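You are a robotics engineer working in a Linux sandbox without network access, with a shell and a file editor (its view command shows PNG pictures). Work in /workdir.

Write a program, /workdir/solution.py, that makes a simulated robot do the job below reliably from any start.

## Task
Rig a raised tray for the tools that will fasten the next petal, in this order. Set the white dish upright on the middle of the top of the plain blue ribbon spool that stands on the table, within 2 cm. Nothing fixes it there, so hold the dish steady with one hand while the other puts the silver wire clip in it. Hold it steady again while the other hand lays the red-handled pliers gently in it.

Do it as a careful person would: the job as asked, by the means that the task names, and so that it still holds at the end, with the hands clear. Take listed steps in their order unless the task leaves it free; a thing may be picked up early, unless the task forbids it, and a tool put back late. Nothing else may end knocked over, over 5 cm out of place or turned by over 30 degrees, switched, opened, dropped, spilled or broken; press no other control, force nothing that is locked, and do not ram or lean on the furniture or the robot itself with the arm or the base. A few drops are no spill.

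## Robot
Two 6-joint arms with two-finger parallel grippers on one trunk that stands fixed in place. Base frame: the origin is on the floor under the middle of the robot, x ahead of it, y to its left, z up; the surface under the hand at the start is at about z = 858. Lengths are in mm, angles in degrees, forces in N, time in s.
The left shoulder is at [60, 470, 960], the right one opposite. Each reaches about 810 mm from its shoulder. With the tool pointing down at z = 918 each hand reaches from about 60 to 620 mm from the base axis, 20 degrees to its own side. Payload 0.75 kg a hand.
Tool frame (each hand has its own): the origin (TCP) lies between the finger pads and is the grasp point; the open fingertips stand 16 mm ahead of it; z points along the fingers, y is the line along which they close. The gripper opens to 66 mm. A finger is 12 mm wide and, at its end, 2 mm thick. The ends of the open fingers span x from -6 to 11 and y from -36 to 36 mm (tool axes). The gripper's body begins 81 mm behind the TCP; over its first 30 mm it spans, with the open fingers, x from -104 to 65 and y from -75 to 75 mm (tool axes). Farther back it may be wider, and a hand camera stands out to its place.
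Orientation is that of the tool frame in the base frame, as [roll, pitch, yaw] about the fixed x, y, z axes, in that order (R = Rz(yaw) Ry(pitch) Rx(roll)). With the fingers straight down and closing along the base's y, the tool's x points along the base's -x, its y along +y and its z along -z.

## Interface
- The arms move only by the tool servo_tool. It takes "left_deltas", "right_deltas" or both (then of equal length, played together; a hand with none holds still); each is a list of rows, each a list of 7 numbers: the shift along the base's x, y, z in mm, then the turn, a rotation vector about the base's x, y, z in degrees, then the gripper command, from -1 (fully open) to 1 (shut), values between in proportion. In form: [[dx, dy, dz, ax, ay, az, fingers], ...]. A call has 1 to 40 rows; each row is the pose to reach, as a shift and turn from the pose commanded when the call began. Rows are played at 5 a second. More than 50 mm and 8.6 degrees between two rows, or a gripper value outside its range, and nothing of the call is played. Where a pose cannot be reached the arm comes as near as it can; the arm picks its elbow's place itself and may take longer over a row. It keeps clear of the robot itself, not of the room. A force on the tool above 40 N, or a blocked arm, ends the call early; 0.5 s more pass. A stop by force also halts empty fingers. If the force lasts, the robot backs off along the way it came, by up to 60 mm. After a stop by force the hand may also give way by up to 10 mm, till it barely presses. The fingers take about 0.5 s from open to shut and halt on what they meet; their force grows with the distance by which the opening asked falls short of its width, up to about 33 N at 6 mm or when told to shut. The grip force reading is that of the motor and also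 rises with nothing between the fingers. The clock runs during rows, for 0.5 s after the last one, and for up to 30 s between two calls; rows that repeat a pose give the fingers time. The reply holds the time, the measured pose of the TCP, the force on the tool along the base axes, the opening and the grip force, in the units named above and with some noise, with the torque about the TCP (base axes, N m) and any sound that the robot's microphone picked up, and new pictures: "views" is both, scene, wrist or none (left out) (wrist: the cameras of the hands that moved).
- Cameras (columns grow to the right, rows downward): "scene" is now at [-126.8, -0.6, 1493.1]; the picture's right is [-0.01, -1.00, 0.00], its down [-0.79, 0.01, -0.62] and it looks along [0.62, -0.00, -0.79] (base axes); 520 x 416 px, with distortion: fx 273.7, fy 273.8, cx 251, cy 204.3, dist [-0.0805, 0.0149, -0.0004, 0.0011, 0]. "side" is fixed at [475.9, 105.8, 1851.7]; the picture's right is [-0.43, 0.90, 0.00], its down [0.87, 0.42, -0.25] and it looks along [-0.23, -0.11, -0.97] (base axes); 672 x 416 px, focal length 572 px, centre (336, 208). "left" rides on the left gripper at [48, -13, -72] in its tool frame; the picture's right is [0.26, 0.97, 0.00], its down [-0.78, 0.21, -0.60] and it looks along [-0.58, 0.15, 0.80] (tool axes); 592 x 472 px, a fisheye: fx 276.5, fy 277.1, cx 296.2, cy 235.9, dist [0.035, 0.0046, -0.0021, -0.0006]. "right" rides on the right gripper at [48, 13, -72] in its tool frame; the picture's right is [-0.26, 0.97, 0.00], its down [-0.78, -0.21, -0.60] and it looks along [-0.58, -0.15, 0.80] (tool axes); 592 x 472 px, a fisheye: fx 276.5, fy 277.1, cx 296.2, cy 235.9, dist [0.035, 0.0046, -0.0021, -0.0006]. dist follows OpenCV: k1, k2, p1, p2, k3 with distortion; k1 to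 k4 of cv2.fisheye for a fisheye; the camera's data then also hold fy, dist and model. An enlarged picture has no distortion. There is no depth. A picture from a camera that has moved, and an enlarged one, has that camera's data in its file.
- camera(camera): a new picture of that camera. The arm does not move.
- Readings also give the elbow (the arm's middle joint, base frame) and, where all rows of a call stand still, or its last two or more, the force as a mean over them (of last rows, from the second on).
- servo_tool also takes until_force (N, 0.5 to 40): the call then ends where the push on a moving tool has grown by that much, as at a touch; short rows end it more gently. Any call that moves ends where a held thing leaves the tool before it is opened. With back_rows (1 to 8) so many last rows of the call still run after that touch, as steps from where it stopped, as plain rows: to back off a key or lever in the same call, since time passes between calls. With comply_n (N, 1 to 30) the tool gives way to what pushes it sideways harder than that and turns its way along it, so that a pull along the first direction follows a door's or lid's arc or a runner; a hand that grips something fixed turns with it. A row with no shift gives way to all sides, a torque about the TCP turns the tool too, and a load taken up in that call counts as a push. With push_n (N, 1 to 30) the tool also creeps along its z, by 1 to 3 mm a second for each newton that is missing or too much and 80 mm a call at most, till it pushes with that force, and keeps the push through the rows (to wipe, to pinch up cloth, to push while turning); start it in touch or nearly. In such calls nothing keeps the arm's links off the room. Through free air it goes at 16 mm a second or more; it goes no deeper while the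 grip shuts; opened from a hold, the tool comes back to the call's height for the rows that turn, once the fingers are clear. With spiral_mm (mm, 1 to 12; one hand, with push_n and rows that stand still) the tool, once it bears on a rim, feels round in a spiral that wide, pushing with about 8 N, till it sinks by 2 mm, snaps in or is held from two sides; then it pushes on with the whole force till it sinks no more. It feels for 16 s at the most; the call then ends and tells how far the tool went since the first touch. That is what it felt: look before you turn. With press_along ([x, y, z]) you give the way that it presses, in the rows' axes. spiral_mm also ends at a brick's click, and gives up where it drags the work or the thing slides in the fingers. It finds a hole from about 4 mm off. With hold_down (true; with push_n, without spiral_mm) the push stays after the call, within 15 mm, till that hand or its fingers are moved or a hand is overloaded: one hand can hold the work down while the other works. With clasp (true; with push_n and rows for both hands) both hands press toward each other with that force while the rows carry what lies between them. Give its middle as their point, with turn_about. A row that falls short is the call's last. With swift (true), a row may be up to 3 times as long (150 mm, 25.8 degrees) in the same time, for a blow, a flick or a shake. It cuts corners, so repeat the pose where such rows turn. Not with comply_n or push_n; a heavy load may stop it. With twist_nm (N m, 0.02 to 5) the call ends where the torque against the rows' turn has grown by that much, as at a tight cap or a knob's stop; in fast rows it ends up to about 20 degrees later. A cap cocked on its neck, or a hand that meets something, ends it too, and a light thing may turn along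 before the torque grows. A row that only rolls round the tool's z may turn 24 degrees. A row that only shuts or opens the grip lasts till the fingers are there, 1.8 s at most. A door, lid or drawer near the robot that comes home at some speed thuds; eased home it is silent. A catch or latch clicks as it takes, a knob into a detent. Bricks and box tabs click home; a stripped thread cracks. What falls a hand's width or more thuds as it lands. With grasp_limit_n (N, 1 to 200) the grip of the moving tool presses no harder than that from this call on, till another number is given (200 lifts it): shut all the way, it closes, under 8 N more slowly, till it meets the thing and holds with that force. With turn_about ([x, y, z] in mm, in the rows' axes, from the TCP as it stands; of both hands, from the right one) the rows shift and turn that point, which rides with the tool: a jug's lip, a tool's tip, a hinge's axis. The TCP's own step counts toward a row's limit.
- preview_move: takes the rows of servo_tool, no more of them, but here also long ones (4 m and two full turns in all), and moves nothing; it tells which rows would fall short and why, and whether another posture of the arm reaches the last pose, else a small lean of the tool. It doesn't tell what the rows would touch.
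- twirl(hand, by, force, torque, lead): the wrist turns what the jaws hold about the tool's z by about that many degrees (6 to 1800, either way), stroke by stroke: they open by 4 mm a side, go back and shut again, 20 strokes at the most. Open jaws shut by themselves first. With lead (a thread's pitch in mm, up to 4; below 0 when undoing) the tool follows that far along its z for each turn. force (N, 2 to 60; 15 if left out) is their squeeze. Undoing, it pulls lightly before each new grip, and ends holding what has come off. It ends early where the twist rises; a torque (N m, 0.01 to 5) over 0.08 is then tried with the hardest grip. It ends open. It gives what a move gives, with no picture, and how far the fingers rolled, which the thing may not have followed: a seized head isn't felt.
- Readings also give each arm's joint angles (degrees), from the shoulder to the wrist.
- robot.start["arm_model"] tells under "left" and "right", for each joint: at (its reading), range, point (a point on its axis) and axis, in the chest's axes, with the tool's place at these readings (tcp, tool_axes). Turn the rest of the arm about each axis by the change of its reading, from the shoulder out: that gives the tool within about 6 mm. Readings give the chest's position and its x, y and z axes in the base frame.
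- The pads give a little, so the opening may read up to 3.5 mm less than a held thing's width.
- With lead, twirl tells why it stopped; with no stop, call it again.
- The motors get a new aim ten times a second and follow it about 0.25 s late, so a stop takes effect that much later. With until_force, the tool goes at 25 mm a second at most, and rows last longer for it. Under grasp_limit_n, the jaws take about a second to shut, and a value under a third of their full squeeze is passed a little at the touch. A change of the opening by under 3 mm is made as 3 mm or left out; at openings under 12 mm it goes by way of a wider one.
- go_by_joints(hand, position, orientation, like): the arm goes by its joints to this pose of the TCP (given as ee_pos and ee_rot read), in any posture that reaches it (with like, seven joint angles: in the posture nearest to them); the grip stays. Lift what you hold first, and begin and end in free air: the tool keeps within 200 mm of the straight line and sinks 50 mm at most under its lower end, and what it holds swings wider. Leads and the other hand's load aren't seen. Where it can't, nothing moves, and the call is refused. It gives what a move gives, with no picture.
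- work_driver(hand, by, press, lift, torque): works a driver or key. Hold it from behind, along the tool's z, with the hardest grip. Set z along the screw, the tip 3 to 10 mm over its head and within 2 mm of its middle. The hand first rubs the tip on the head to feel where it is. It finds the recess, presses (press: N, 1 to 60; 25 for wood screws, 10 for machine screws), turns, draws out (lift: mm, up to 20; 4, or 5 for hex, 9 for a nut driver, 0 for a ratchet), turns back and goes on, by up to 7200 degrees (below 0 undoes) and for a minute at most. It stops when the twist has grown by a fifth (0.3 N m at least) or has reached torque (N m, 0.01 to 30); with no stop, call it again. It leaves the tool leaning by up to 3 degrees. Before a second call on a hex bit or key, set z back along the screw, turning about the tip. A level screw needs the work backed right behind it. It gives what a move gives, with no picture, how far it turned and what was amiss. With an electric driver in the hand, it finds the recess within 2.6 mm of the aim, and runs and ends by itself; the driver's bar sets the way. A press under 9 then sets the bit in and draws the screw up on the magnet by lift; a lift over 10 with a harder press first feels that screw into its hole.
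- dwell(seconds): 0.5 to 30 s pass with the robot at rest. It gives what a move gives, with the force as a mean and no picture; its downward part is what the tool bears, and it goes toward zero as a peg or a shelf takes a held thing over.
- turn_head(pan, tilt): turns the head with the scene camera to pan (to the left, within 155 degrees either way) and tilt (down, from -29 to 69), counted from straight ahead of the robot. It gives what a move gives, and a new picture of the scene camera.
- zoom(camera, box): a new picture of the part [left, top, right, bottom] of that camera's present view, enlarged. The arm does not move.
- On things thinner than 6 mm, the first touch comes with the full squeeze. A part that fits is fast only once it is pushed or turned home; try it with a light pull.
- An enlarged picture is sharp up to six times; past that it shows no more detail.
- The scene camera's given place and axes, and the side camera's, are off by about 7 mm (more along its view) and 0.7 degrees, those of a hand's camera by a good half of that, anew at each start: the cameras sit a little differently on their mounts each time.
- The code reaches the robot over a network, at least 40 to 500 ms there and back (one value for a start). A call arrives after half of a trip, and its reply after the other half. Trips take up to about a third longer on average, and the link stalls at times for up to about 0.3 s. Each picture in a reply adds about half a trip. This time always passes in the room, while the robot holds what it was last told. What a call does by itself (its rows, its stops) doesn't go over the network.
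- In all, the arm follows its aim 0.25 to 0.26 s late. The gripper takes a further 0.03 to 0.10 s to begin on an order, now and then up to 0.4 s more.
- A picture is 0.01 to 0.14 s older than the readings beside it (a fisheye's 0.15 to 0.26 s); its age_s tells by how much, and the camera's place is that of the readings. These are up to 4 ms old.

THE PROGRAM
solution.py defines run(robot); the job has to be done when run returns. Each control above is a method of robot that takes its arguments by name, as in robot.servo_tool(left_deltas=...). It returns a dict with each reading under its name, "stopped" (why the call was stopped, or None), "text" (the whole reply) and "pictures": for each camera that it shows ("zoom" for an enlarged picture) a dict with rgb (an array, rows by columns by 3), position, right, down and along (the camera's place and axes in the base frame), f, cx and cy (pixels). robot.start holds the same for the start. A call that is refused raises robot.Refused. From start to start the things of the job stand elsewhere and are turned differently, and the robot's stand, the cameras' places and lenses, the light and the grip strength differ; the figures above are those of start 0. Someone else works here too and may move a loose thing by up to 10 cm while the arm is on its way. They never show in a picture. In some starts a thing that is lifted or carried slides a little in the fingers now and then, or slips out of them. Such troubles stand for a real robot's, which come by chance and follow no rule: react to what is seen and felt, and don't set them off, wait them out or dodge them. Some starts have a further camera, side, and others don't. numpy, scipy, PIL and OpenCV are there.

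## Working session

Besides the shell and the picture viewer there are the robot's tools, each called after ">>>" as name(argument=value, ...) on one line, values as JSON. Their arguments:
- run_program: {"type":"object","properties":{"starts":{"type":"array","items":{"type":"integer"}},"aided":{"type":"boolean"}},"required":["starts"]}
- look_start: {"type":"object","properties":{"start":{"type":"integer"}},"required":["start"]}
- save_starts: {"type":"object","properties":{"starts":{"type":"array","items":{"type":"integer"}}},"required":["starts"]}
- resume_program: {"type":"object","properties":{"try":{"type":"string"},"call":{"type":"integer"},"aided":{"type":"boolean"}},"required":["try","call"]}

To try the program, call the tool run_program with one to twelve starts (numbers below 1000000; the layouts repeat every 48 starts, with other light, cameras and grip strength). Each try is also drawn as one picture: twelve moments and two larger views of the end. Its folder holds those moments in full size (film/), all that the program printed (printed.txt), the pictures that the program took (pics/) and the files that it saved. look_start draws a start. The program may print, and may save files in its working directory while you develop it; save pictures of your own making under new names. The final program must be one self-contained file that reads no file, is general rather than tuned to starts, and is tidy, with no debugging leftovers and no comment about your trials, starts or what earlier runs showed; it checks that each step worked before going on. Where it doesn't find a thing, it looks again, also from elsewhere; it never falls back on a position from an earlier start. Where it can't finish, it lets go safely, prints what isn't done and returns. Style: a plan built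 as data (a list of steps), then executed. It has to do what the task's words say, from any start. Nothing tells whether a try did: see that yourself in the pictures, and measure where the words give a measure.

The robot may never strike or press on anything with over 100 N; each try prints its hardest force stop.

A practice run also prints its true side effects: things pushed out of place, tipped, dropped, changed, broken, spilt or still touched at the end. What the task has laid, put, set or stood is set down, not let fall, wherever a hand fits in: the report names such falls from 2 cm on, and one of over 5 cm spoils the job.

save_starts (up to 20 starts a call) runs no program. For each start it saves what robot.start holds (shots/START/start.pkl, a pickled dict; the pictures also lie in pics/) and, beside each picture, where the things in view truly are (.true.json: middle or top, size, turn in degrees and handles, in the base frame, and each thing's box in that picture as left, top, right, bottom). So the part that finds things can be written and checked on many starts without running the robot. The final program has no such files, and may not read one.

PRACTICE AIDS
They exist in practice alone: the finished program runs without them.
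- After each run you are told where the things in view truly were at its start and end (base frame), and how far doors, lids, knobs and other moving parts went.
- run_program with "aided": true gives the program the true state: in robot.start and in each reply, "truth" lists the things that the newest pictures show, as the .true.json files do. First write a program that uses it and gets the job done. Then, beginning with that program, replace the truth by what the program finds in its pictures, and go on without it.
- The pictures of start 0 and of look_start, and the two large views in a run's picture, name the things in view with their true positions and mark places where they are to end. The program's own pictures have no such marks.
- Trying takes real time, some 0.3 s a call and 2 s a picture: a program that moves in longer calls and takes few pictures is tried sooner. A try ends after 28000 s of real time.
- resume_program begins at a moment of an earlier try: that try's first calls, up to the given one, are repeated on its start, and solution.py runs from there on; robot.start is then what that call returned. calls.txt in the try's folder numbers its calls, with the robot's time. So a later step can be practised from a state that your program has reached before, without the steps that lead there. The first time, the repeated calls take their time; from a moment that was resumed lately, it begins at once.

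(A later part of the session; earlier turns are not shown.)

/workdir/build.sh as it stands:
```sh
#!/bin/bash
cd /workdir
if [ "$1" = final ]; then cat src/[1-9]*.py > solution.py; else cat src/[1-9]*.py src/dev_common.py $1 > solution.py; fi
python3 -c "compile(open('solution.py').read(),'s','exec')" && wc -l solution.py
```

```bash
cd /workdir && ./build.sh && wc -l solution.py src/*.py && python3 -c "import solution"
```

```text
1726 solution.py
  1726 solution.py
   120 src/10_geometry.py
   119 src/20_view.py
   194 src/30_round.py
   128 src/40_tools.py
   295 src/50_arm.py
   215 src/60_plan.py
   198 src/70_room.py
   349 src/80_job.py
   108 src/dev_common.py
  3452 total
```

```bash
cd /workdir && cat src/10_geometry.py src/20_view.py src/30_round.py
```

```text
from collections import namedtuple
from copy import copy
from functools import partial
from itertools import dropwhile, product

import cv2
import numpy as np
from scipy.ndimage import map_coordinates
from scipy.optimize import least_squares, minimize
from scipy.spatial.distance import cdist
from scipy.spatial.transform import Rotation

# ----------------------------------------------------------------------------
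# Sizes (mm) and geometry
# ----------------------------------------------------------------------------
TABLE = 858.0
WORK_MIDDLE, WORK_HALF = np.array([410.0, 0.0, TABLE]), np.array([200.0, 470.0])
SPOOL_RADIUS, SPOOL_HEIGHT, SPOOL_FLANGE, SPOOL_BORE = 50.0, 68.0, 2.0, 12.8
DISH_RADIUS, DISH_HEIGHT, DISH_FLOOR, BELLY_RADIUS, BELLY_HEIGHT = 55.0, 33.0, 4.0, 51.3, 17.8
FINGERTIP, PAD_MIDDLE, FULL_OPENING = 16.0, 2.5, 66.0

UP = np.array([0.0, 0.0, 1.0])
TOOL_DOWN = np.diag([-1.0, 1.0, -1.0])


class Trouble(Exception):
    """A step did not work out."""


def turn(vector):
    """Rotation matrix of a rotation vector in degrees."""
    return Rotation.from_rotvec(np.radians(vector)).as_matrix()


def turn_vector(matrix):
    return np.degrees(Rotation.from_matrix(matrix).as_rotvec())


def turn_between(a, b):
    """Shortest rotation vector that takes the unit vector a to b."""
    axis = np.cross(a, b)
    size = np.linalg.norm(axis)
    return axis / max(size, 1e-9) * np.degrees(np.arctan2(size, np.dot(a, b)))


def heading(degrees):
    """Level unit vector(s) at the given azimuth(s)."""
    a = np.radians(degrees)
    return np.stack([np.cos(a), np.sin(a), np.zeros_like(a)], -1)


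def azimuth(vector):
    return np.degrees(np.arctan2(vector[1], vector[0]))


def wrap(degrees):
    return (degrees + 180.0) % 360.0 - 180.0


def unit(vectors):
    return vectors / np.maximum(np.linalg.norm(vectors, axis=-1, keepdims=True), 1e-9)


def level_distance(a, b):
    return float(np.hypot(a[0] - b[0], a[1] - b[1]))


class Pose(namedtuple("Pose", "p R")):
    """Position and axes (columns of R) of a frame."""

    def __matmul__(self, other):
        return Pose(self.p + self.R @ other.p, self.R @ other.R)

    def inverse(self):
        return Pose(-self.R.T @ self.p, self.R.T)

    def apply(self, points):
        return np.asarray(points, float) @ self.R.T + self.p

    def shifted(self, shift):
        return Pose(self.p + shift, self.R)

    def backed(self, distance):
        """The frame drawn back along its own z."""
        return self.shifted(-distance * self.R[:, 2])

    def nudged(self, change):
        """The frame after a shift and a turn about its origin, given as six numbers."""
        return Pose(self.p + change[:3], turn(change[3:]) @ self.R)

    def way_to(self, other):
        """The six numbers that nudge this frame onto another."""
        return np.r_[other.p - self.p, turn_vector(other.R @ self.R.T)]

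    @property
    def yaw(self):
        return float(azimuth(self.R[:, 0]))

    @property
    def tilt(self):
        return float(np.degrees(np.arccos(np.clip(self.R[2, 2], -1.0, 1.0))))


def upright(position, yaw=0.0):
    return Pose(np.asarray(position, float), turn(UP * yaw))


def on_table(position, yaw=0.0, height=0.0):
    return upright([position[0], position[1], TABLE + height], yaw)


def turned(vector):
    return Pose(np.zeros(3), turn(vector))


def tool_axes(yaw, lean=0.0, toward=0.0):
    """Fingers down at this yaw, then the wrist leant toward an azimuth."""
    return turn(heading(toward + 90.0) * lean) @ turn(UP * yaw) @ TOOL_DOWN


# ----------------------------------------------------------------------------
# Pictures
# ----------------------------------------------------------------------------
class View:
    """A picture with its camera; `correction` maps the camera's given frame to the room."""

    def __init__(self, picture, correction=None):
        self.rgb = np.asarray(picture["rgb"], np.float32)
        self.free = np.full(self.rgb.shape[:2], 255, np.uint8)
        u, _, vt = np.linalg.svd(np.array([picture[k] for k in ("right", "down", "along")], float).T)
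        self.pose = Pose(np.array(picture["position"], float), u @ vt)
        if correction is not None:
            self.pose = correction @ self.pose
        self.focal = np.array([picture["f"], picture.get("fy", picture["f"])], float)
        self.centre = np.array([picture["cx"], picture["cy"]], float)
        self.model = picture.get("model")
        self.dist = picture.get("dist")

    def project(self, points):
        x, y, z = np.moveaxis((np.asarray(points, float) - self.pose.p) @ self.pose.R, -1, 0)
        k = self.dist
        if self.model == "fisheye":
            r = np.hypot(x, y) + 1e-9
            t = np.minimum(np.arctan2(r, z), 1.6)
            gain = t * np.polyval([k[3], k[2], k[1], k[0], 1.0], t * t) / r
            a, b = x * gain, y * gain
        else:
            z = np.maximum(z, 1.0)
            a, b = x / z, y / z
            if self.model == "radial":
                r2 = np.minimum(a * a + b * b, 4.0)
                gain = np.polyval([k[4], k[1], k[0], 1.0], r2)
                a, b = (a * gain + 2 * k[2] * a * b + k[3] * (r2 + 2 * a * a),
                        b * gain + 2 * k[3] * a * b + k[2] * (r2 + 2 * b * b))
        return np.stack([a, b], -1) * self.focal + self.centre

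    def pixel_size(self, points):
        return np.linalg.norm(points - self.pose.p, axis=-1) / self.focal[0]

    def cover(self, points):
        """Mark the hull of these points as not seen."""
        corners = np.clip(self.project(points), -5e3, 5e3).astype(np.int32)
        cv2.fillConvexPoly(self.free, cv2.convexHull(corners), 0)

    def hide(self, balls):
        """Mark what lies behind these balls (x, y, z, radius) as not seen."""
        for *middle, radius in balls:
            ray = np.array(middle) - self.pose.p
            if ray @ self.pose.R[:, 2] > radius:
                across = turn(turn_between(UP, unit(ray)))
                self.cover(middle + radius * heading(np.arange(0, 360, 30)) @ across.T)

    def without(self, hulls):
        """A copy of the view in which these hulls are not seen."""
        view = copy(self)
        view.free = self.free.copy()
        for points in hulls:
            view.cover(points)
        return view

    def read(self, pixels, image=None):
        """Colours at a grid of pixels, and which of them are seen."""
        pixels = np.ascontiguousarray(pixels, np.float32)
        values = cv2.remap(self.rgb if image is None else image, pixels, None, cv2.INTER_LINEAR,
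                           borderMode=cv2.BORDER_REPLICATE)
        return values, cv2.remap(self.free, pixels, None, cv2.INTER_LINEAR) > 250


class Map:
    """What some views show of a plane (the x-y plane of `frame`), on a grid of `cell` mm."""

    def __init__(self, views, frame, half, cell):
        xs, ys = (np.arange(-h, h + cell, cell) for h in np.broadcast_to(half, 2))
        self.frame, self.cell = frame, cell
        self.points = frame.apply(np.stack(np.meshgrid(xs, ys, [0.0], indexing="ij"), -1)[:, :, 0])
        total = np.zeros(self.points.shape, np.float32)
        weight = np.zeros(total.shape[:2], np.float32)
        for view in views:
            blur = 0.4 * cell / view.pixel_size(frame.p)
            image = cv2.GaussianBlur(view.rgb, (0, 0), blur) if blur > 0.5 else view.rgb
            colours, seen = view.read(view.project(self.points), image)
            share = np.minimum(cv2.distanceTransform(seen.astype(np.uint8), cv2.DIST_L1, 3), 30.0)
            total += colours * share[..., None]
            weight += share
        self.rgb = total / np.maximum(weight, 1e-6)[..., None]
        self.seen = cv2.erode((weight > 0).astype(np.uint8), np.ones((5, 5), np.uint8)) > 0

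    def peaks(self, score, count, spacing):
        """Grid indices of the highest well-separated scores."""
        score = score.copy()
        reach = int(spacing / self.cell)
        for _ in range(count):
            i, j = np.unravel_index(np.argmax(score), score.shape)
            yield i, j
            score[max(i - reach, 0):i + reach + 1, max(j - reach, 0):j + reach + 1] = -np.inf


def most_central(views, point):
    return min(views, key=lambda view: np.linalg.norm(view.project(point) - np.array(view.free.shape[::-1]) / 2))


def onto_level(view, point, height):
    """Where the line of sight to a point passes this height."""
    ray = point - view.pose.p
    return point + ray * (height - point[2]) / ray[2]


def brightness(rgb):
    return np.log(rgb.mean(-1) + 12.0)


def blueness(rgb):
    return np.clip(4.0 * (rgb[..., 2] - rgb[..., :2].max(-1)) / (rgb[..., 2] + 15.0) - 0.6, 0.0, 1.0)


def redness(rgb):
    return np.clip(4.0 * (rgb[..., 0] - rgb[..., 1:].max(-1)) / (rgb[..., 0] + 20.0) - 0.7, 0.0, 1.0)


# ----------------------------------------------------------------------------
# Finding the spool and the dish: both have their origin in the middle of the foot
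# ----------------------------------------------------------------------------
def circle_centres(plane, radius, count):
    """The likeliest middles of circles of about this radius in a map."""
    grey = cv2.GaussianBlur(brightness(plane.rgb), (0, 0), 1.0)
    gx, gy = np.gradient(grey)
    gain = plane.seen / (gx * gx + gy * gy + 0.012 ** 2)
    steps = np.arange(-int(1.2 * radius / plane.cell), int(1.2 * radius / plane.cell) + 1) * plane.cell
    x, y = np.meshgrid(steps, steps, indexing="ij")
    r = np.hypot(x, y) + 1e-6
    scores = []
    for scale in (0.94, 0.97, 1.0, 1.03, 1.06):
        ring = np.exp(-0.5 * ((r - radius * scale) / plane.cell) ** 2)
        ring /= ring.sum() * r * r
        scores.append(sum(cv2.filter2D(a * gain, -1, b * ring, borderType=cv2.BORDER_CONSTANT)
                          for a, b in ((gx * gx - gy * gy, x * x - y * y), (2 * gx * gy, 2 * x * y))))
    score = np.max(scores, 0)
    return [plane.points[ij] for ij in plane.peaks(score, count, 14.0) if score[ij] > 0.2]


def ring_outline(radius, height, normals):
    """Points of a level circle, their outward directions, and their tangents."""
    return np.stack([normals * radius + UP * height, normals, np.cross(UP, normals)], 1)


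def spool_outline(eye):
    """Edges of the spool as seen from `eye` (in its own frame)."""
    normals = heading(np.arange(0.0, 360.0, 4.0))
    facing = (normals @ eye - SPOOL_RADIUS) / np.linalg.norm(eye)
    return np.concatenate([ring_outline(SPOOL_RADIUS, 0.0, normals[facing > 0.03]),
                           ring_outline(SPOOL_RADIUS, SPOOL_HEIGHT - SPOOL_FLANGE, normals[facing > 0.03]),
                           ring_outline(SPOOL_RADIUS, SPOOL_HEIGHT, normals[facing < 0.0]),
                           ring_outline(SPOOL_BORE, SPOOL_HEIGHT, normals[::3]) * [[1], [-1], [1]]])


def dish_outline(eye):
    """The rim, and the belly of the wall where it shows beyond that."""
    normals = heading(np.arange(0.0, 360.0, 3.0))
    rim, belly = ((radius - normals @ eye) / (eye[2] - height)
                  for radius, height in ((DISH_RADIUS, DISH_HEIGHT), (BELLY_RADIUS, BELLY_HEIGHT)))
    return np.concatenate([ring_outline(DISH_RADIUS, DISH_HEIGHT, normals),
                           ring_outline(BELLY_RADIUS, BELLY_HEIGHT, normals[belly > rim + 0.02])])


def dish_hull(dish):
    ring = heading(np.arange(0.0, 360.0, 15.0))
    return dish.apply(np.vstack([ring * (radius + 1.5) + UP * height for radius, height in (
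        (DISH_RADIUS, DISH_HEIGHT), (BELLY_RADIUS, BELLY_HEIGHT), (0.7 * DISH_RADIUS, 0.0))]))


def outline_normals(view, pose, edges):
    """The outward directions of an outline in the picture."""
    at, out, along = (view.project(pose.apply(edges[:, 0] + step)) for step in (0.0, edges[:, 1], edges[:, 2]))
    normals = unit((along - at)[:, ::-1] * [1, -1])
    return normals * np.sign(np.sum(normals * (out - at), 1))[:, None]


def fit_outline(view, pose, outline, tilt_slack=4.0, searches=(7.0, 4.0, 2.5, 1.3, 1.3)):
    """Move `pose` till its outline lies on edges of the picture. Returns it and the share that does."""
    slack = np.array([30.0, 30.0, 30.0, tilt_slack, tilt_slack, 0.0])
    grey = cv2.GaussianBlur(view.rgb.mean(-1), (0, 0), 0.7)
    pixel = view.pixel_size(pose.p)
    change = np.zeros(6)
    for search in searches:
        now = pose.nudged(change)
        edges = outline(now.inverse().apply(view.pose.p))
        if len(edges) < 12:
            return pose, 0.0
        points = edges[:, 0]
        at, normals = view.project(now.apply(points)), outline_normals(view, now, edges)
        reach = max(search / pixel, 2.0)
        steps = np.arange(-reach - 1.0, reach + 1.25, 0.25)
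        profile, seen = view.read(at[:, None] + steps[:, None] * normals[:, None], grey)
        drop = (profile[:, :-8] - profile[:, 8:]) / (profile.max(1, keepdims=True) + 12.0)
        strength = np.maximum(drop, -0.5 * drop)
        best = np.argmax(strength * np.exp(-0.5 * (steps[4:-4] / reach) ** 2), 1)
        weight = np.clip(strength[np.arange(len(best)), best] / 0.04 - 0.3, 0.0, 1.0) * seen.all(1)
        found = at + steps[4:-4][best][:, None] * normals
        spread = max(0.15 * reach, 0.4)

        def misses(x):
            return np.sum((view.project(pose.nudged(x * slack).apply(points)) - found) * normals, 1)

        def residuals(x):
            miss = misses(x) / spread
            return np.r_[weight * np.sign(miss) * np.sqrt(np.log1p(miss * miss)), 0.5 * x]

        x = least_squares(residuals, change / np.maximum(slack, 1e-9), max_nfev=15).x
        change = x * slack
    hit = (np.abs(misses(x)) < max(0.5 / pixel, 0.7)) & (weight > 0.3)
    return pose.nudged(change), float(hit.sum() / max(seen.all(1).sum(), 0.65 * len(hit)))


def edge_field(view):
    """Thin edges, weak and strong alike, as vectors at twice the angle of their normals."""
    down, right = np.gradient(cv2.GaussianBlur(np.log(view.rgb + 25.0), (0, 0), 1.0), axis=(0, 1))
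    field = np.dstack([np.mean(right * right - down * down, -1), np.mean(2.0 * right * down, -1)])
    slope = np.sqrt(np.linalg.norm(field, axis=-1))
    ridge = (slope > 1.08 * cv2.GaussianBlur(slope, (0, 0), 1.5)) & (view.free > 0)
    return field * (ridge / (slope ** 2 + 0.008 ** 2))[..., None]


def seek_outline(view, expected, outline, reach, tilt_slack):
    """Poses about `reach` mm around the expected one at which an outline follows edges, with the share that does."""
    edges = outline(expected.inverse().apply(view.pose.p))[::2]
    if len(edges) < 8:
        return []
    points = expected.apply(edges[:, 0])
    middle = upright(points.mean(0))
    normals = outline_normals(view, expected, edges)
    doubled = np.c_[normals[:, 0] ** 2 - normals[:, 1] ** 2, 2.0 * normals[:, 0] * normals[:, 1]]
    slack = np.array([reach, reach, reach, tilt_slack, tilt_slack, 1e-6])
    field, pixel, chance = edge_field(view), view.pixel_size(middle.p), np.random.default_rng(0)

    def rate(changes, image):
        flat = changes.reshape(-1, 1, 6)
        moved = points + flat[..., :3] + np.cross(np.radians(flat[..., 3:]), points - middle.p)
        scores = np.mean(np.sum(view.read(view.project(moved), image)[0] * doubled, -1), -1)
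        return scores.reshape(changes.shape[:-1]) * np.exp(-0.02 * np.sum((changes / slack) ** 2, -1))

    changes = chance.normal(size=(100, 60, 6)) * slack
    for blur, kept in ((2.2, 100), (1.4, 40), (0.8, 16), (0.4, 8)):
        image = cv2.GaussianBlur(field, (0, 0), max(blur / pixel, 0.7))
        for _ in range(4):
            scores = rate(changes, image)
            best = changes[np.arange(len(scores)), scores.argmax(1)][np.argsort(-scores.max(1))[:kept]]
            steps = chance.normal(size=(len(best), 1200 // len(best), 6)) * np.minimum(blur, slack / 2)
            changes = best[:, None] + steps * np.linspace(0.0, 1.0, steps.shape[1])[:, None]
    distinct = [change for i, change in enumerate(best) if np.all(np.abs(best[:i] - change).max(1) > 2.0)]
    return [fit_outline(view, middle.nudged(change) @ middle.inverse() @ expected, outline, tilt_slack, (1.5, 1.0))
            for change in distinct[:3]]


def colours_on(view, pose, points):
    colours, seen = view.read(view.project(pose.apply(points))[None])
    return colours[seen]


def shows_ribbon(view, pose):
    facing = azimuth(pose.inverse().apply(view.pose.p)) + np.arange(-45.0, 46.0, 9.0)
    wall = np.concatenate([heading(facing) * (SPOOL_RADIUS - 2.0) + UP * z for z in (12.0, 25.0, 38.0)])
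    colours = colours_on(view, pose, wall)
    return len(colours) > 6 and blueness(colours).mean() > 0.4


def shows_china(view, pose):
    """Whether the inside of a dish here would look white."""
    normals = heading(np.arange(0.0, 360.0, 10.0))
    colours = colours_on(view, pose, np.concatenate([normals * r + UP * DISH_HEIGHT for r in (30.0, 45.0)]))
    if len(colours) < 20:
        return False
    middle = np.median(colours, 0)
    return middle.mean() > 70.0 and np.ptp(middle) < 0.25 * middle.max()


def find_round(views, frame, half, radius, height, outline, looks_right):
    """The best-fitting round thing whose foot stands on the plane of `frame`, or None."""
    lift = frame.R[:, 2] * height
    best, best_share = None, 0.5
    for middle in circle_centres(Map(views, frame.shifted(lift), half, 1.5), radius, 4):
        guess = Pose(middle - lift, frame.R)
        view = most_central(views, middle)
        if looks_right(view, guess):
            pose, share = fit_outline(view, guess, outline)
            if share > best_share and abs((pose.p - guess.p) @ frame.R[:, 2]) < 28.0:
                best, best_share = pose, share
    return best


def find_bare_spool(views, frame, half):
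    return find_round(views, frame, half, SPOOL_RADIUS, SPOOL_HEIGHT, spool_outline, shows_ribbon)


def find_dish(views, frame, half):
    return find_round(views, frame, half, DISH_RADIUS, DISH_HEIGHT, dish_outline, shows_china)


def follow(view, expected, reach, tilt_slack, outline, looks_right, least):
    """A round thing about `reach` mm from where it is expected, with at least this share of its outline, or None."""
    fits = [(pose, share) for pose, share in seek_outline(view, expected, outline, reach, tilt_slack)
            if share > least and np.linalg.norm(pose.p - expected.p) < 3.5 * reach
            and np.linalg.norm(expected.way_to(pose)[3:]) < 3.0 * tilt_slack and looks_right(view, pose)]
    return max(fits, key=lambda fit: fit[1])[0] if fits else None


def follow_dish(view, expected, reach, tilt_slack):
    return follow(view, expected, reach, tilt_slack, dish_outline, shows_china, 0.55)


def follow_spool_under(view, dish, expected, reach):
    return follow(view.without([dish_hull(dish)]), expected, reach, 1.0, spool_outline, shows_ribbon, 0.25)
```

```bash
cd /workdir && cat src/40_tools.py src/50_arm.py
```

```text
# ----------------------------------------------------------------------------
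# Finding the clip and the pliers: origin at the hinge, x toward the jaws
# ----------------------------------------------------------------------------
CLIP_HALF_HEIGHT, PLIERS_HALF_HEIGHT, PLIERS_NOSE, HANDLE_RADIUS = 5.5, 6.5, 36.0, 5.3
WIRE_LINE = np.array([(-29, 7.2), (0, 3.9), (0, 0), (0, 3.9), (25.5, 4.5), (31.5, 0)], float)
HANDLE_LINE = np.array([(-10, 15.5), (-10, 9), (-19, 10.3), (-29, 13.5), (-39, 19.5), (-49, 26.5),
                        (-58, 29.5), (-68, 30.3), (-78, 31)], float)


def rod_cover(line, radius, x, y, softness):
    """How far points of a tool's plane are covered by a rod along this line or its mirror image, from 0 to 1."""
    points = np.stack([x, np.abs(y)], -1)[..., None, :] - line[:-1]
    runs = np.diff(line, axis=0)
    share = np.clip(np.sum(points * runs, -1) / np.sum(runs * runs, -1), 0.0, 1.0)
    distance = np.linalg.norm(points - share[..., None] * runs, axis=-1).min(-1)
    return 0.5 + 0.5 * np.tanh((radius - distance) / softness)


wire_cover = partial(rod_cover, WIRE_LINE, 2.2)
handle_cover = partial(rod_cover, HANDLE_LINE, HANDLE_RADIUS)


def matches(plane, image, cover, reach, softness, count):
    """The poses, with their scores, at which a shape covers most of a map's image and has least of it around."""
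    steps = np.arange(-int(reach / plane.cell), int(reach / plane.cell) + 1) * plane.cell
    x, y = np.meshgrid(steps, steps, indexing="ij")
    best, best_yaw = np.full(image.shape, -np.inf), np.zeros(image.shape)
    for yaw in np.arange(0.0, 360.0, 6.0):
        c, s, _ = heading(yaw)
        inside, near = (cover(c * x + s * y, c * y - s * x, blur) for blur in (softness, 6.0 * softness))
        around = np.maximum(near - inside - 0.05, 0.0)
        score = cv2.filter2D(image, -1, inside / inside.sum() - around / around.sum(), borderType=cv2.BORDER_CONSTANT)
        best_yaw[score > best] = yaw
        best = np.maximum(best, score)
    return [(Pose(plane.points[ij], plane.frame.R @ turn(UP * best_yaw[ij])), float(best[ij]))
            for ij in plane.peaks(best, count, reach / 2)]


def fit_pliers(view, pose, slack):
    """Move the pliers till their handles cover the picture's red.

    `slack` is how far the pose may be off in its six degrees of freedom. Returns the pose and the match.
    """
    lines = np.c_[HANDLE_LINE, np.zeros(len(HANDLE_LINE))] * np.array([[[1.0, 1.0, 1.0]], [[1.0, -1.0, 1.0]]])

    def distances(values, pixels):
        """How far, in mm, these pixels lie outside the handles."""
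        points = pose.nudged(values * slack).apply(lines)
        ends, sizes = view.project(points), view.pixel_size(points)
        runs, offsets = np.diff(ends, axis=1), pixels[:, None, None] - ends[:, :-1]
        share = np.clip(np.sum(offsets * runs, -1) / (np.sum(runs * runs, -1) + 1e-9), 0.0, 1.0)
        apart = np.linalg.norm(offsets - share[..., None] * runs, axis=-1) * (sizes[:, :-1] + share * np.diff(sizes))
        return apart.min((1, 2)) - HANDLE_RADIUS

    red, pixel = redness(view.rgb), view.pixel_size(pose.apply([-40.0, 0.0, 0.0]))
    change = np.zeros(6)
    for softness, spacing in ((5.0, 3.0), (2.5, 2.0), (1.0, 1.2)):
        step = max(round(spacing / pixel), 1)
        pixels = np.argwhere(view.free[::step, ::step])[:, ::-1] * step
        ends = view.project(pose.nudged(change * slack).apply(lines.reshape(-1, 3)))
        pixels = pixels[np.all((pixels > ends.min(0) - 25.0 / pixel) & (pixels < ends.max(0) + 25.0 / pixel), 1)]
        pixels = pixels[distances(change, pixels) < 3.0 + 2.0 * softness]
        found = cv2.GaussianBlur(red, (0, 0), max(0.8 * softness / pixel, 0.5))[pixels[:, 1], pixels[:, 0]]

        def cover(values):
            return 0.5 - 0.5 * np.tanh(distances(values, pixels) / softness)

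        change = least_squares(lambda values: np.r_[(cover(values) - found) * step * pixel / 2.0, 0.3 * values],
                               change, max_nfev=12).x
    match = found @ cover(change) / (np.linalg.norm(found) * np.linalg.norm(cover(change)) + 1e-9)
    return pose.nudged(change * slack), float(match)


def find_pliers(views, frame, half):
    """The pliers lying on the plane of `frame`, or None."""
    plane = Map(views, frame.shifted(frame.R[:, 2] * PLIERS_HALF_HEIGHT), half, 2.5)
    [(guess, score)] = matches(plane, redness(plane.rgb) * plane.seen, handle_cover, 100.0, 2.0, 1)
    if score < 0.2:
        return None
    view = most_central(views, guess.apply([-30.0, 0.0, 0.0]))
    pose, match = fit_pliers(view, guess, [8.0, 8.0, 10.0 if view.model == "fisheye" else 0.0, 0.0, 0.0, 8.0])
    return pose if match > 0.85 else None


def wire_map(plane):
    """How much each cell stands out from its surroundings as thin colourless wire does, from 0 to 1."""
    size = int(11.0 / plane.cell) | 1
    ground = cv2.medianBlur(np.clip(plane.rgb, 0, 255).astype(np.uint8), size).astype(np.float32)
    difference = np.abs(plane.rgb - ground).mean(-1) / (ground.mean(-1) + 25.0)
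    coloured = cv2.dilate(np.maximum(redness(plane.rgb), blueness(plane.rgb)), np.ones((size, size), np.uint8))
    return np.clip(difference / 0.25 - 0.15, 0.0, 1.0) * plane.seen * (coloured < 0.6)


def clip_likeness(plane, wire, pose):
    """By how much each quarter of a clip at this pose, as far as it is seen, stands out from the ground beside it."""
    x, y, _ = np.moveaxis(pose.inverse().apply(plane.points), -1, 0)
    near = (np.abs(x) < 50.0) & (np.abs(y) < 22.0) & plane.seen
    x, y, wire = x[near], y[near], wire[near]
    inside = wire_cover(x, y, 1.0)
    quarters = [inside * (end * x > 6.0) * (side * y > 0.0) for end, side in product((-1, 1), repeat=2)]
    seen = [np.average(wire, weights=part) for part in quarters if part.sum() * plane.cell ** 2 > 30.0]
    beside = (np.abs(x) > 37.0) | (np.abs(y) > 13.0)
    return min(seen) - 2.0 * wire[beside].mean() if len(seen) > 2 and beside.any() else 0.0


def find_clip(views, frame, half):
    """The clip lying on the plane of `frame`, or None."""
    plane = Map(views, frame.shifted(frame.R[:, 2] * CLIP_HALF_HEIGHT), half, 1.0)
    wire = wire_map(plane)
    rated = [(score + clip_likeness(plane, wire, pose), pose) for pose, score in matches(plane, wire, wire_cover, 44.0, 1.2, 6)]
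    merit, pose = max(rated, key=lambda pair: pair[0])
    return pose if merit > 0.42 else None


def shows_clip_in(view, dish):
    """Whether there is wire on the dish's white floor."""
    plane = Map([view], dish.shifted(UP * (DISH_FLOOR + CLIP_HALF_HEIGHT)), 60.0, 0.7)
    inside = np.linalg.norm(plane.points - plane.frame.p, axis=-1) < 30.0
    return float(np.sum(wire_map(plane) * inside)) * plane.cell ** 2 > 40.0


def shows_pliers_in(view, dish):
    """Whether the pliers' handles begin well inside the dish's rim."""
    plane = Map([view], dish.shifted(UP * DISH_HEIGHT), 60.0, 1.0)
    inside = np.linalg.norm(plane.points - plane.frame.p, axis=-1) < 44.0
    return float(np.sum(redness(plane.rgb) * inside)) * plane.cell ** 2 > 250.0


# ----------------------------------------------------------------------------
# The arms
# ----------------------------------------------------------------------------
NO_BALLS = np.zeros((0, 4))
FINGER_BALLS = np.array([  # x, y beyond the half opening, z, radius
    (4, 2, 11, 6), (3, 5, 1, 9), (2, 8, -12, 12), (-6, 13, -28, 11), (10, 13, -28, 11),
    (-12, 16, -48, 13), (16, 16, -48, 13), (-8, 17, -66, 13), (9, 17, -66, 13)], float)
FINGER_EDGE = np.array([(16.6, 19.2, -22.3), (9.6, 0.1, 16.4), (-0.5, -0.2, 15.8), (-15.8, 4.1, -26.0)])
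BODY_BALLS = np.array(
    [(0, y, -90, 23) for y in (-60, -40, -20, 0, 20, 40, 60)]
    + [(-15, 0, -115, 32), (-55, 0, -125, 22), (0, 0, -152, 35), (0, 0, -192, 40)], float)
BLOCK_BALLS = np.array([(-90, -14, -120, 28), (-90, 14, -120, 28)], float)
FOREARM_RADIUS = 36.0
DRIVEN_JOINTS = [0, 1, 3, 4, 5, 6]
TOUCH_FORCE = 2.0
SAG = 0.04  # mm by which the tool sinks for each mm that it reaches out
FRICTION_LAG = np.array([0.14, 1.0, 0.42, 0.18, 0.2, 0.16])  # degrees by which a moving joint trails its command

Load = namedtuple("Load", "pose balls home")  # its pose in the tool's frame; the hand's pose when it was taken


def place_balls(pose, balls):
    return np.c_[pose.apply(balls[:, :3]), balls[:, 3]]


def gap_between(a, b):
    if not len(a) or not len(b):
        return np.inf
    return float((cdist(a[:, :3], b[:, :3]) - a[:, 3:] - b[:, 3]).min())


def gap_to_pillar(balls, middle, radius, top):
    out = np.hypot(balls[:, 0] - middle[0], balls[:, 1] - middle[1]) - radius
    over = balls[:, 2] - top
    distance = np.hypot(np.maximum(out, 0), np.maximum(over, 0)) + np.minimum(np.maximum(out, over), 0)
    return float((distance - balls[:, 3]).min())


def finger_offset(view, opening):
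    """How far the fingers seem to be from their place in a view whose camera is given in the tool's frame."""
    line = np.vstack([np.linspace(a, b, count)[1:-1] for a, b, count in zip(FINGER_EDGE, FINGER_EDGE[1:], (14, 8, 14))])
    runs = np.repeat(np.diff(FINGER_EDGE, axis=0), (12, 6, 12), axis=0)
    points, runs = (np.vstack([part * [1, -1, 1], part]) for part in (line + [0, opening / 2, 0], 0.01 * runs))
    outward = unit((view.project(points + runs) - view.project(points))[:, ::-1] * [1, -1])
    outward[len(line):] *= -1
    grid = np.array(list(product(np.arange(-10.0, 11.0), repeat=3)))
    offset = np.zeros(3)
    for cell, blur in ((1.3, 2.5), (0.25, 1.0)):
        slopes = np.dstack(np.gradient(cv2.GaussianBlur(brightness(view.rgb), (0, 0), blur))[::-1])
        tried = offset + cell * grid
        rises = np.sum(view.read(view.project(tried[:, None] + points), slopes)[0] * outward, -1)
        offset = tried[np.argmax(np.mean(rises / (np.abs(rises) + 0.12 / blur), 1))]
    return offset


class Arm:
    """One arm: its reach, its shape, and moves given as true poses of the tool."""

    def __init__(self, link, name):
        self.link, self.name = link, name
        model = link.robot.start["arm_model"][name]
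        shoulder, elbow, wrist = (np.array(model["point"][i], float) for i in (1, 3, 5))
        self.shoulder = shoulder + link.readings["chest position"]
        self.side = np.sign(self.shoulder[1])
        self.upper_arm = np.linalg.norm(elbow - shoulder)
        self.forearm = np.linalg.norm(wrist - elbow)
        self.wrist = np.array(model["tool_axes"]) @ (wrist - model["tcp"])
        chest = np.array(link.readings["chest position"], float)
        self.joint_zero, self.joint_axes, points = (
            np.array(model[key], float)[DRIVEN_JOINTS] for key in ("at", "axis", "point"))
        self.joint_points = points + chest
        self.tool_zero = Pose(chest + model["tcp"], Rotation.from_matrix(np.transpose(model["tool_axes"])).as_matrix())
        self.true_shift, self.true_turn = np.zeros(3), np.eye(3)
        self.camera_shift = np.zeros(3)
        self.lag = np.zeros(6)
        self.grip = -1.0
        self.other = None
        self.gauged = False
        self.load = None  # what the fingers carry
        self.way_out = None  # where to draw back to from a tight place

    def reading(self, key):
        return self.link.readings[f"{self.name}_{key}"]

    @property
    def read_pose(self):
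        axes = Rotation.from_euler("xyz", self.reading("ee_rot"), degrees=True).as_matrix()
        return Pose(np.array(self.reading("ee_pos"), float), axes)

    @property
    def pose(self):
        read = self.read_pose
        return Pose(read.p + self.true_shift, self.true_turn @ read.R)

    @property
    def opening(self):
        return float(self.reading("grip_width"))

    def as_read(self, pose):
        return Pose(pose.p - self.true_shift, self.true_turn.T @ pose.R)

    def correct(self, seen, true, swing=0.0):
        """Learn from a landmark that the hand's camera saw at `seen` and that is at `true`."""
        level = turn(UP * swing) @ turn(turn_between(seen.R[:, 2], true.R[:, 2]))
        pose = self.pose
        self.true_shift = self.true_shift + true.p + level @ (pose.p - seen.p) - pose.p
        self.true_turn = level @ self.true_turn

    def elbow(self, wrist):
        span = wrist - self.shoulder
        length = np.linalg.norm(span)
        along = (self.upper_arm ** 2 - self.forearm ** 2 + length ** 2) / (2 * length)
        rise = unit(UP - span * span[2] / length ** 2)
        return self.shoulder + span / length * along + rise * np.sqrt(max(self.upper_arm ** 2 - along ** 2, 0.0))

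    def balls(self, pose=None, opening=None):
        """Balls that cover fingers (first), gripper and forearm."""
        pose = self.pose if pose is None else pose
        finger = FINGER_BALLS + [0, (self.opening if opening is None else opening) / 2, 0, 0]
        camera = np.array([(55, -13 * self.side, -84, 14), (32, -13 * self.side, -88, 9)])
        hand = place_balls(pose, np.vstack([finger, finger * [1, -1, 1, 1], camera, BODY_BALLS, BLOCK_BALLS]))
        wrist = pose.apply(self.wrist)
        forearm = np.linspace(wrist, self.elbow(wrist), 8)[1:]
        return np.vstack([hand, np.c_[forearm, np.full(len(forearm), FOREARM_RADIUS)]])

    def shape(self, pose=None):
        """Balls that cover the arm and its load."""
        pose = self.pose if pose is None else pose
        carried = place_balls(pose @ self.load.pose, self.load.balls) if self.load else NO_BALLS
        return np.vstack([self.balls(pose), carried])

    def ease(self, pose):
        """How far a pose is from the limits of the arm, in mm or the like; below zero it is beyond them."""
        pose = self.as_read(pose)
        wrist = pose.apply(self.wrist)
        span = wrist - self.shoulder
        elbow = self.elbow(wrist)
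        along = unit(wrist - elbow)
        hinge = np.cross(along, pose.R[:, 2])
        pitch = np.degrees(np.arctan2(np.linalg.norm(hinge), along @ pose.R[:, 2]))
        roll = np.degrees(np.arctan2(hinge @ pose.R[:, 0], hinge @ pose.R[:, 1]))
        forearm = np.c_[np.linspace(wrist, elbow, 12)[1:5], np.full(4, FOREARM_RADIUS)]
        return min(self.upper_arm + self.forearm - 3.0 - np.linalg.norm(span), np.hypot(*span[:2]) - 130.0,
                   2.0 * (122.0 - pitch), 2.0 * (pitch - 20.0), 2.0 * (163.0 - abs(roll)),
                   2.0 * gap_between(place_balls(pose, BLOCK_BALLS), forearm))

    def unfold(self, pose):
        """A pose as wrist position, lean and yaw: numbers that can be blended without passing a joint's stop."""
        wrist = pose.apply(self.wrist)
        lean = turn_between(-UP, pose.R[:, 2])
        ahead = azimuth(wrist - self.shoulder)
        return np.r_[wrist, lean, ahead + wrap(azimuth(turn(-lean) @ -pose.R[:, 0]) - ahead)]

    def fold(self, numbers):
        axes = turn(numbers[3:6]) @ tool_axes(numbers[6])
        return Pose(numbers[:3] - axes @ self.wrist, axes)

    def path(self, start, goal, stride):
        """Poses from start to goal, at most about `stride` mm apart, closer at both ends."""
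        a, b = self.unfold(start), self.unfold(goal)
        change = b - a
        length = max(np.linalg.norm(change[:3]) + 3.5 * np.linalg.norm(change[3:6]), 5.0 * np.linalg.norm(change[3:]))
        shares = 0.5 - 0.5 * np.cos(np.linspace(0.0, np.pi, int(1.6 * length / stride) + 3)[1:])
        return [self.fold(a + change * share) for share in shares]

    def forward(self, joints):
        """The tool's pose as it would be read at these joint angles, and its Jacobian per degree."""
        chain = Pose(np.zeros(3), np.eye(3))
        axes, points = [], []
        for axis, point, swing in zip(self.joint_axes, self.joint_points,
                                      turn(self.joint_axes * (joints - self.joint_zero)[:, None])):
            axes.append(chain.R @ axis)
            points.append(chain.apply(point))
            chain = chain @ Pose(point - swing @ point, swing)
        tool = chain @ self.tool_zero
        return tool, np.c_[np.radians(np.cross(axes, tool.p - points)), axes].T

    def joints_at(self, pose, joints):
        """Joint angles near `joints` at which the tool is read at `pose`."""
        for _ in range(3):
            tool, jacobian = self.forward(joints)
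            joints = joints + np.linalg.solve(jacobian.T @ jacobian + 1e-4 * np.eye(6), jacobian.T @ tool.way_to(pose))
        return joints

    @property
    def joints(self):
        return self.joints_at(self.read_pose, np.array(self.reading("joint angles"), float)[DRIVEN_JOINTS])

    @property
    def resting_lag(self):
        return np.clip(self.lag, -FRICTION_LAG, FRICTION_LAG)

    def send(self, rows, **options):
        self.grip = rows[-1][-1]
        stopped = self.link.call("servo_tool", **{f"{self.name}_deltas": rows}, **options)["stopped"]
        if stopped:
            self.lag = np.zeros(6)
            raise Trouble(f"the {self.name} arm was stopped ({stopped})")

    def play(self, aims, grips=None):
        """Command these joint angles, row by row, and keep track of how far the joints trail."""
        origin = self.forward(self.joints + self.lag)[0]
        self.send([np.r_[origin.way_to(self.forward(aim)[0]), grip].tolist()
                   for aim, grip in zip(aims, grips or [self.grip] * len(aims))])
        self.lag = aims[-1] - self.joints

    def move(self, goal, stride=25.0):
        """Go to a pose through free air, leading each joint by what its friction holds back."""
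        joints, lag = self.joints, self.resting_lag
        turning_point, travel, aims = joints, np.zeros(6), []
        for pose in self.path(self.pose, goal, stride):
            outward = level_distance(pose.p, self.shoulder) - level_distance(self.pose.p, self.shoulder)
            joints = self.joints_at(self.as_read(pose).shifted(UP * SAG * outward), joints)
            step = np.where(np.abs(joints - turning_point) > 0.08, joints - turning_point, 0.0)
            travel = np.where(step * travel < 0, step, travel + step)
            turning_point = turning_point + step
            lag = np.where(step != 0, np.sign(step) * FRICTION_LAG, lag)
            aims.append(joints + lag)
        for first in range(0, len(aims), 39):
            part = aims[first:first + 39]
            self.play(part + part[-1:])
        self.lag = np.where(np.abs(travel) > 0.8, lag, self.resting_lag)

    def settle(self, goal, within=1.2, tries=3):
        """Work off what is left of the way to a pose."""
        for _ in range(tries):
            error = self.pose.way_to(goal)
            if max(np.linalg.norm(error[:3]), np.linalg.norm(error[3:])) < within:
                break
            self.move(goal, 8.0)

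    def touch_down(self, limit):
        """Creep down till the tool bears lightly on something. Returns whether that happened within `limit` mm."""
        start, joints = self.pose, self.joints
        ahead = self.joints_at(self.as_read(start.shifted(-10.0 * UP)), joints) - joints
        for _ in range(12):
            height, force = self.pose.p[2], self.reading("ft_force")[2]
            self.send([[0.0] * 6 + [self.grip]] * 8, push_n=TOUCH_FORCE, press_along=[0.0, 0.0, -1.0])
            self.lag = np.where(np.abs(ahead) > 0.15, np.sign(ahead) * FRICTION_LAG, self.resting_lag)
            if start.p[2] - self.pose.p[2] > limit:
                break
            if height - self.pose.p[2] < 0.8 and self.reading("ft_force")[2] < force + 2.5:
                return True
        return False

    def work_fingers(self, widths):
        """Ask for these openings, one row each, while the arm stands still."""
        grips = [float(np.clip(1.0 - 2.0 * width / FULL_OPENING, -1.0, 1.0)) for width in widths]
        self.play([self.joints + self.lag] * len(grips), grips)

    def set_opening(self, width):
        if abs(width - self.opening) > 2.0:
            self.work_fingers([width] * 4)

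    def shut(self):
        self.work_fingers([*np.arange(self.opening - 5.0, 0.0, -5.0)] + [0.0] * 5)

    def open_gently(self, width):
        self.work_fingers([*np.repeat(np.arange(max(self.opening - 3.0, 12.0), width, 3.2), 2)] + [width] * 3)

    def gauge_camera(self, views):
        """Learn where the camera truly sits from views past the open fingers; returns the change, in the tool's frame."""
        blend = copy(views[-1])
        blend.rgb, blend.pose = np.mean([view.rgb for view in views], 0), self.pose.inverse() @ blend.pose
        change = -finger_offset(blend, self.opening)
        self.camera_shift = self.camera_shift + change
        return change

    def look(self):
        """A picture of the hand's camera, without its dark corners, the fingers and the other arm."""
        picture = self.link.call("camera", camera=self.name)["pictures"][self.name]
        view = View(picture, self.pose @ upright(self.camera_shift) @ self.read_pose.inverse())
        view.hide(self.balls()[:2 * len(FINGER_BALLS)] + [0, 0, 0, 3.0])
        view.hide(self.other.balls() + [0, 0, 0, 4.0])
        rows, columns = np.indices(view.free.shape)
        view.free[np.hypot(columns - view.centre[0], rows - view.centre[1]) > 1.1 * view.focal[0]] = 0
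        return view


class Link:
    """The robot and its newest readings."""

    def __init__(self, robot):
        self.robot = robot
        self.readings = dict(robot.start)

    def call(self, control, **arguments):
        try:
            reply = getattr(self.robot, control)(**arguments)
        except self.robot.Refused as refusal:
            raise Trouble(f"{control} was refused ({refusal})") from None
        self.readings.update(reply)
        return reply
```

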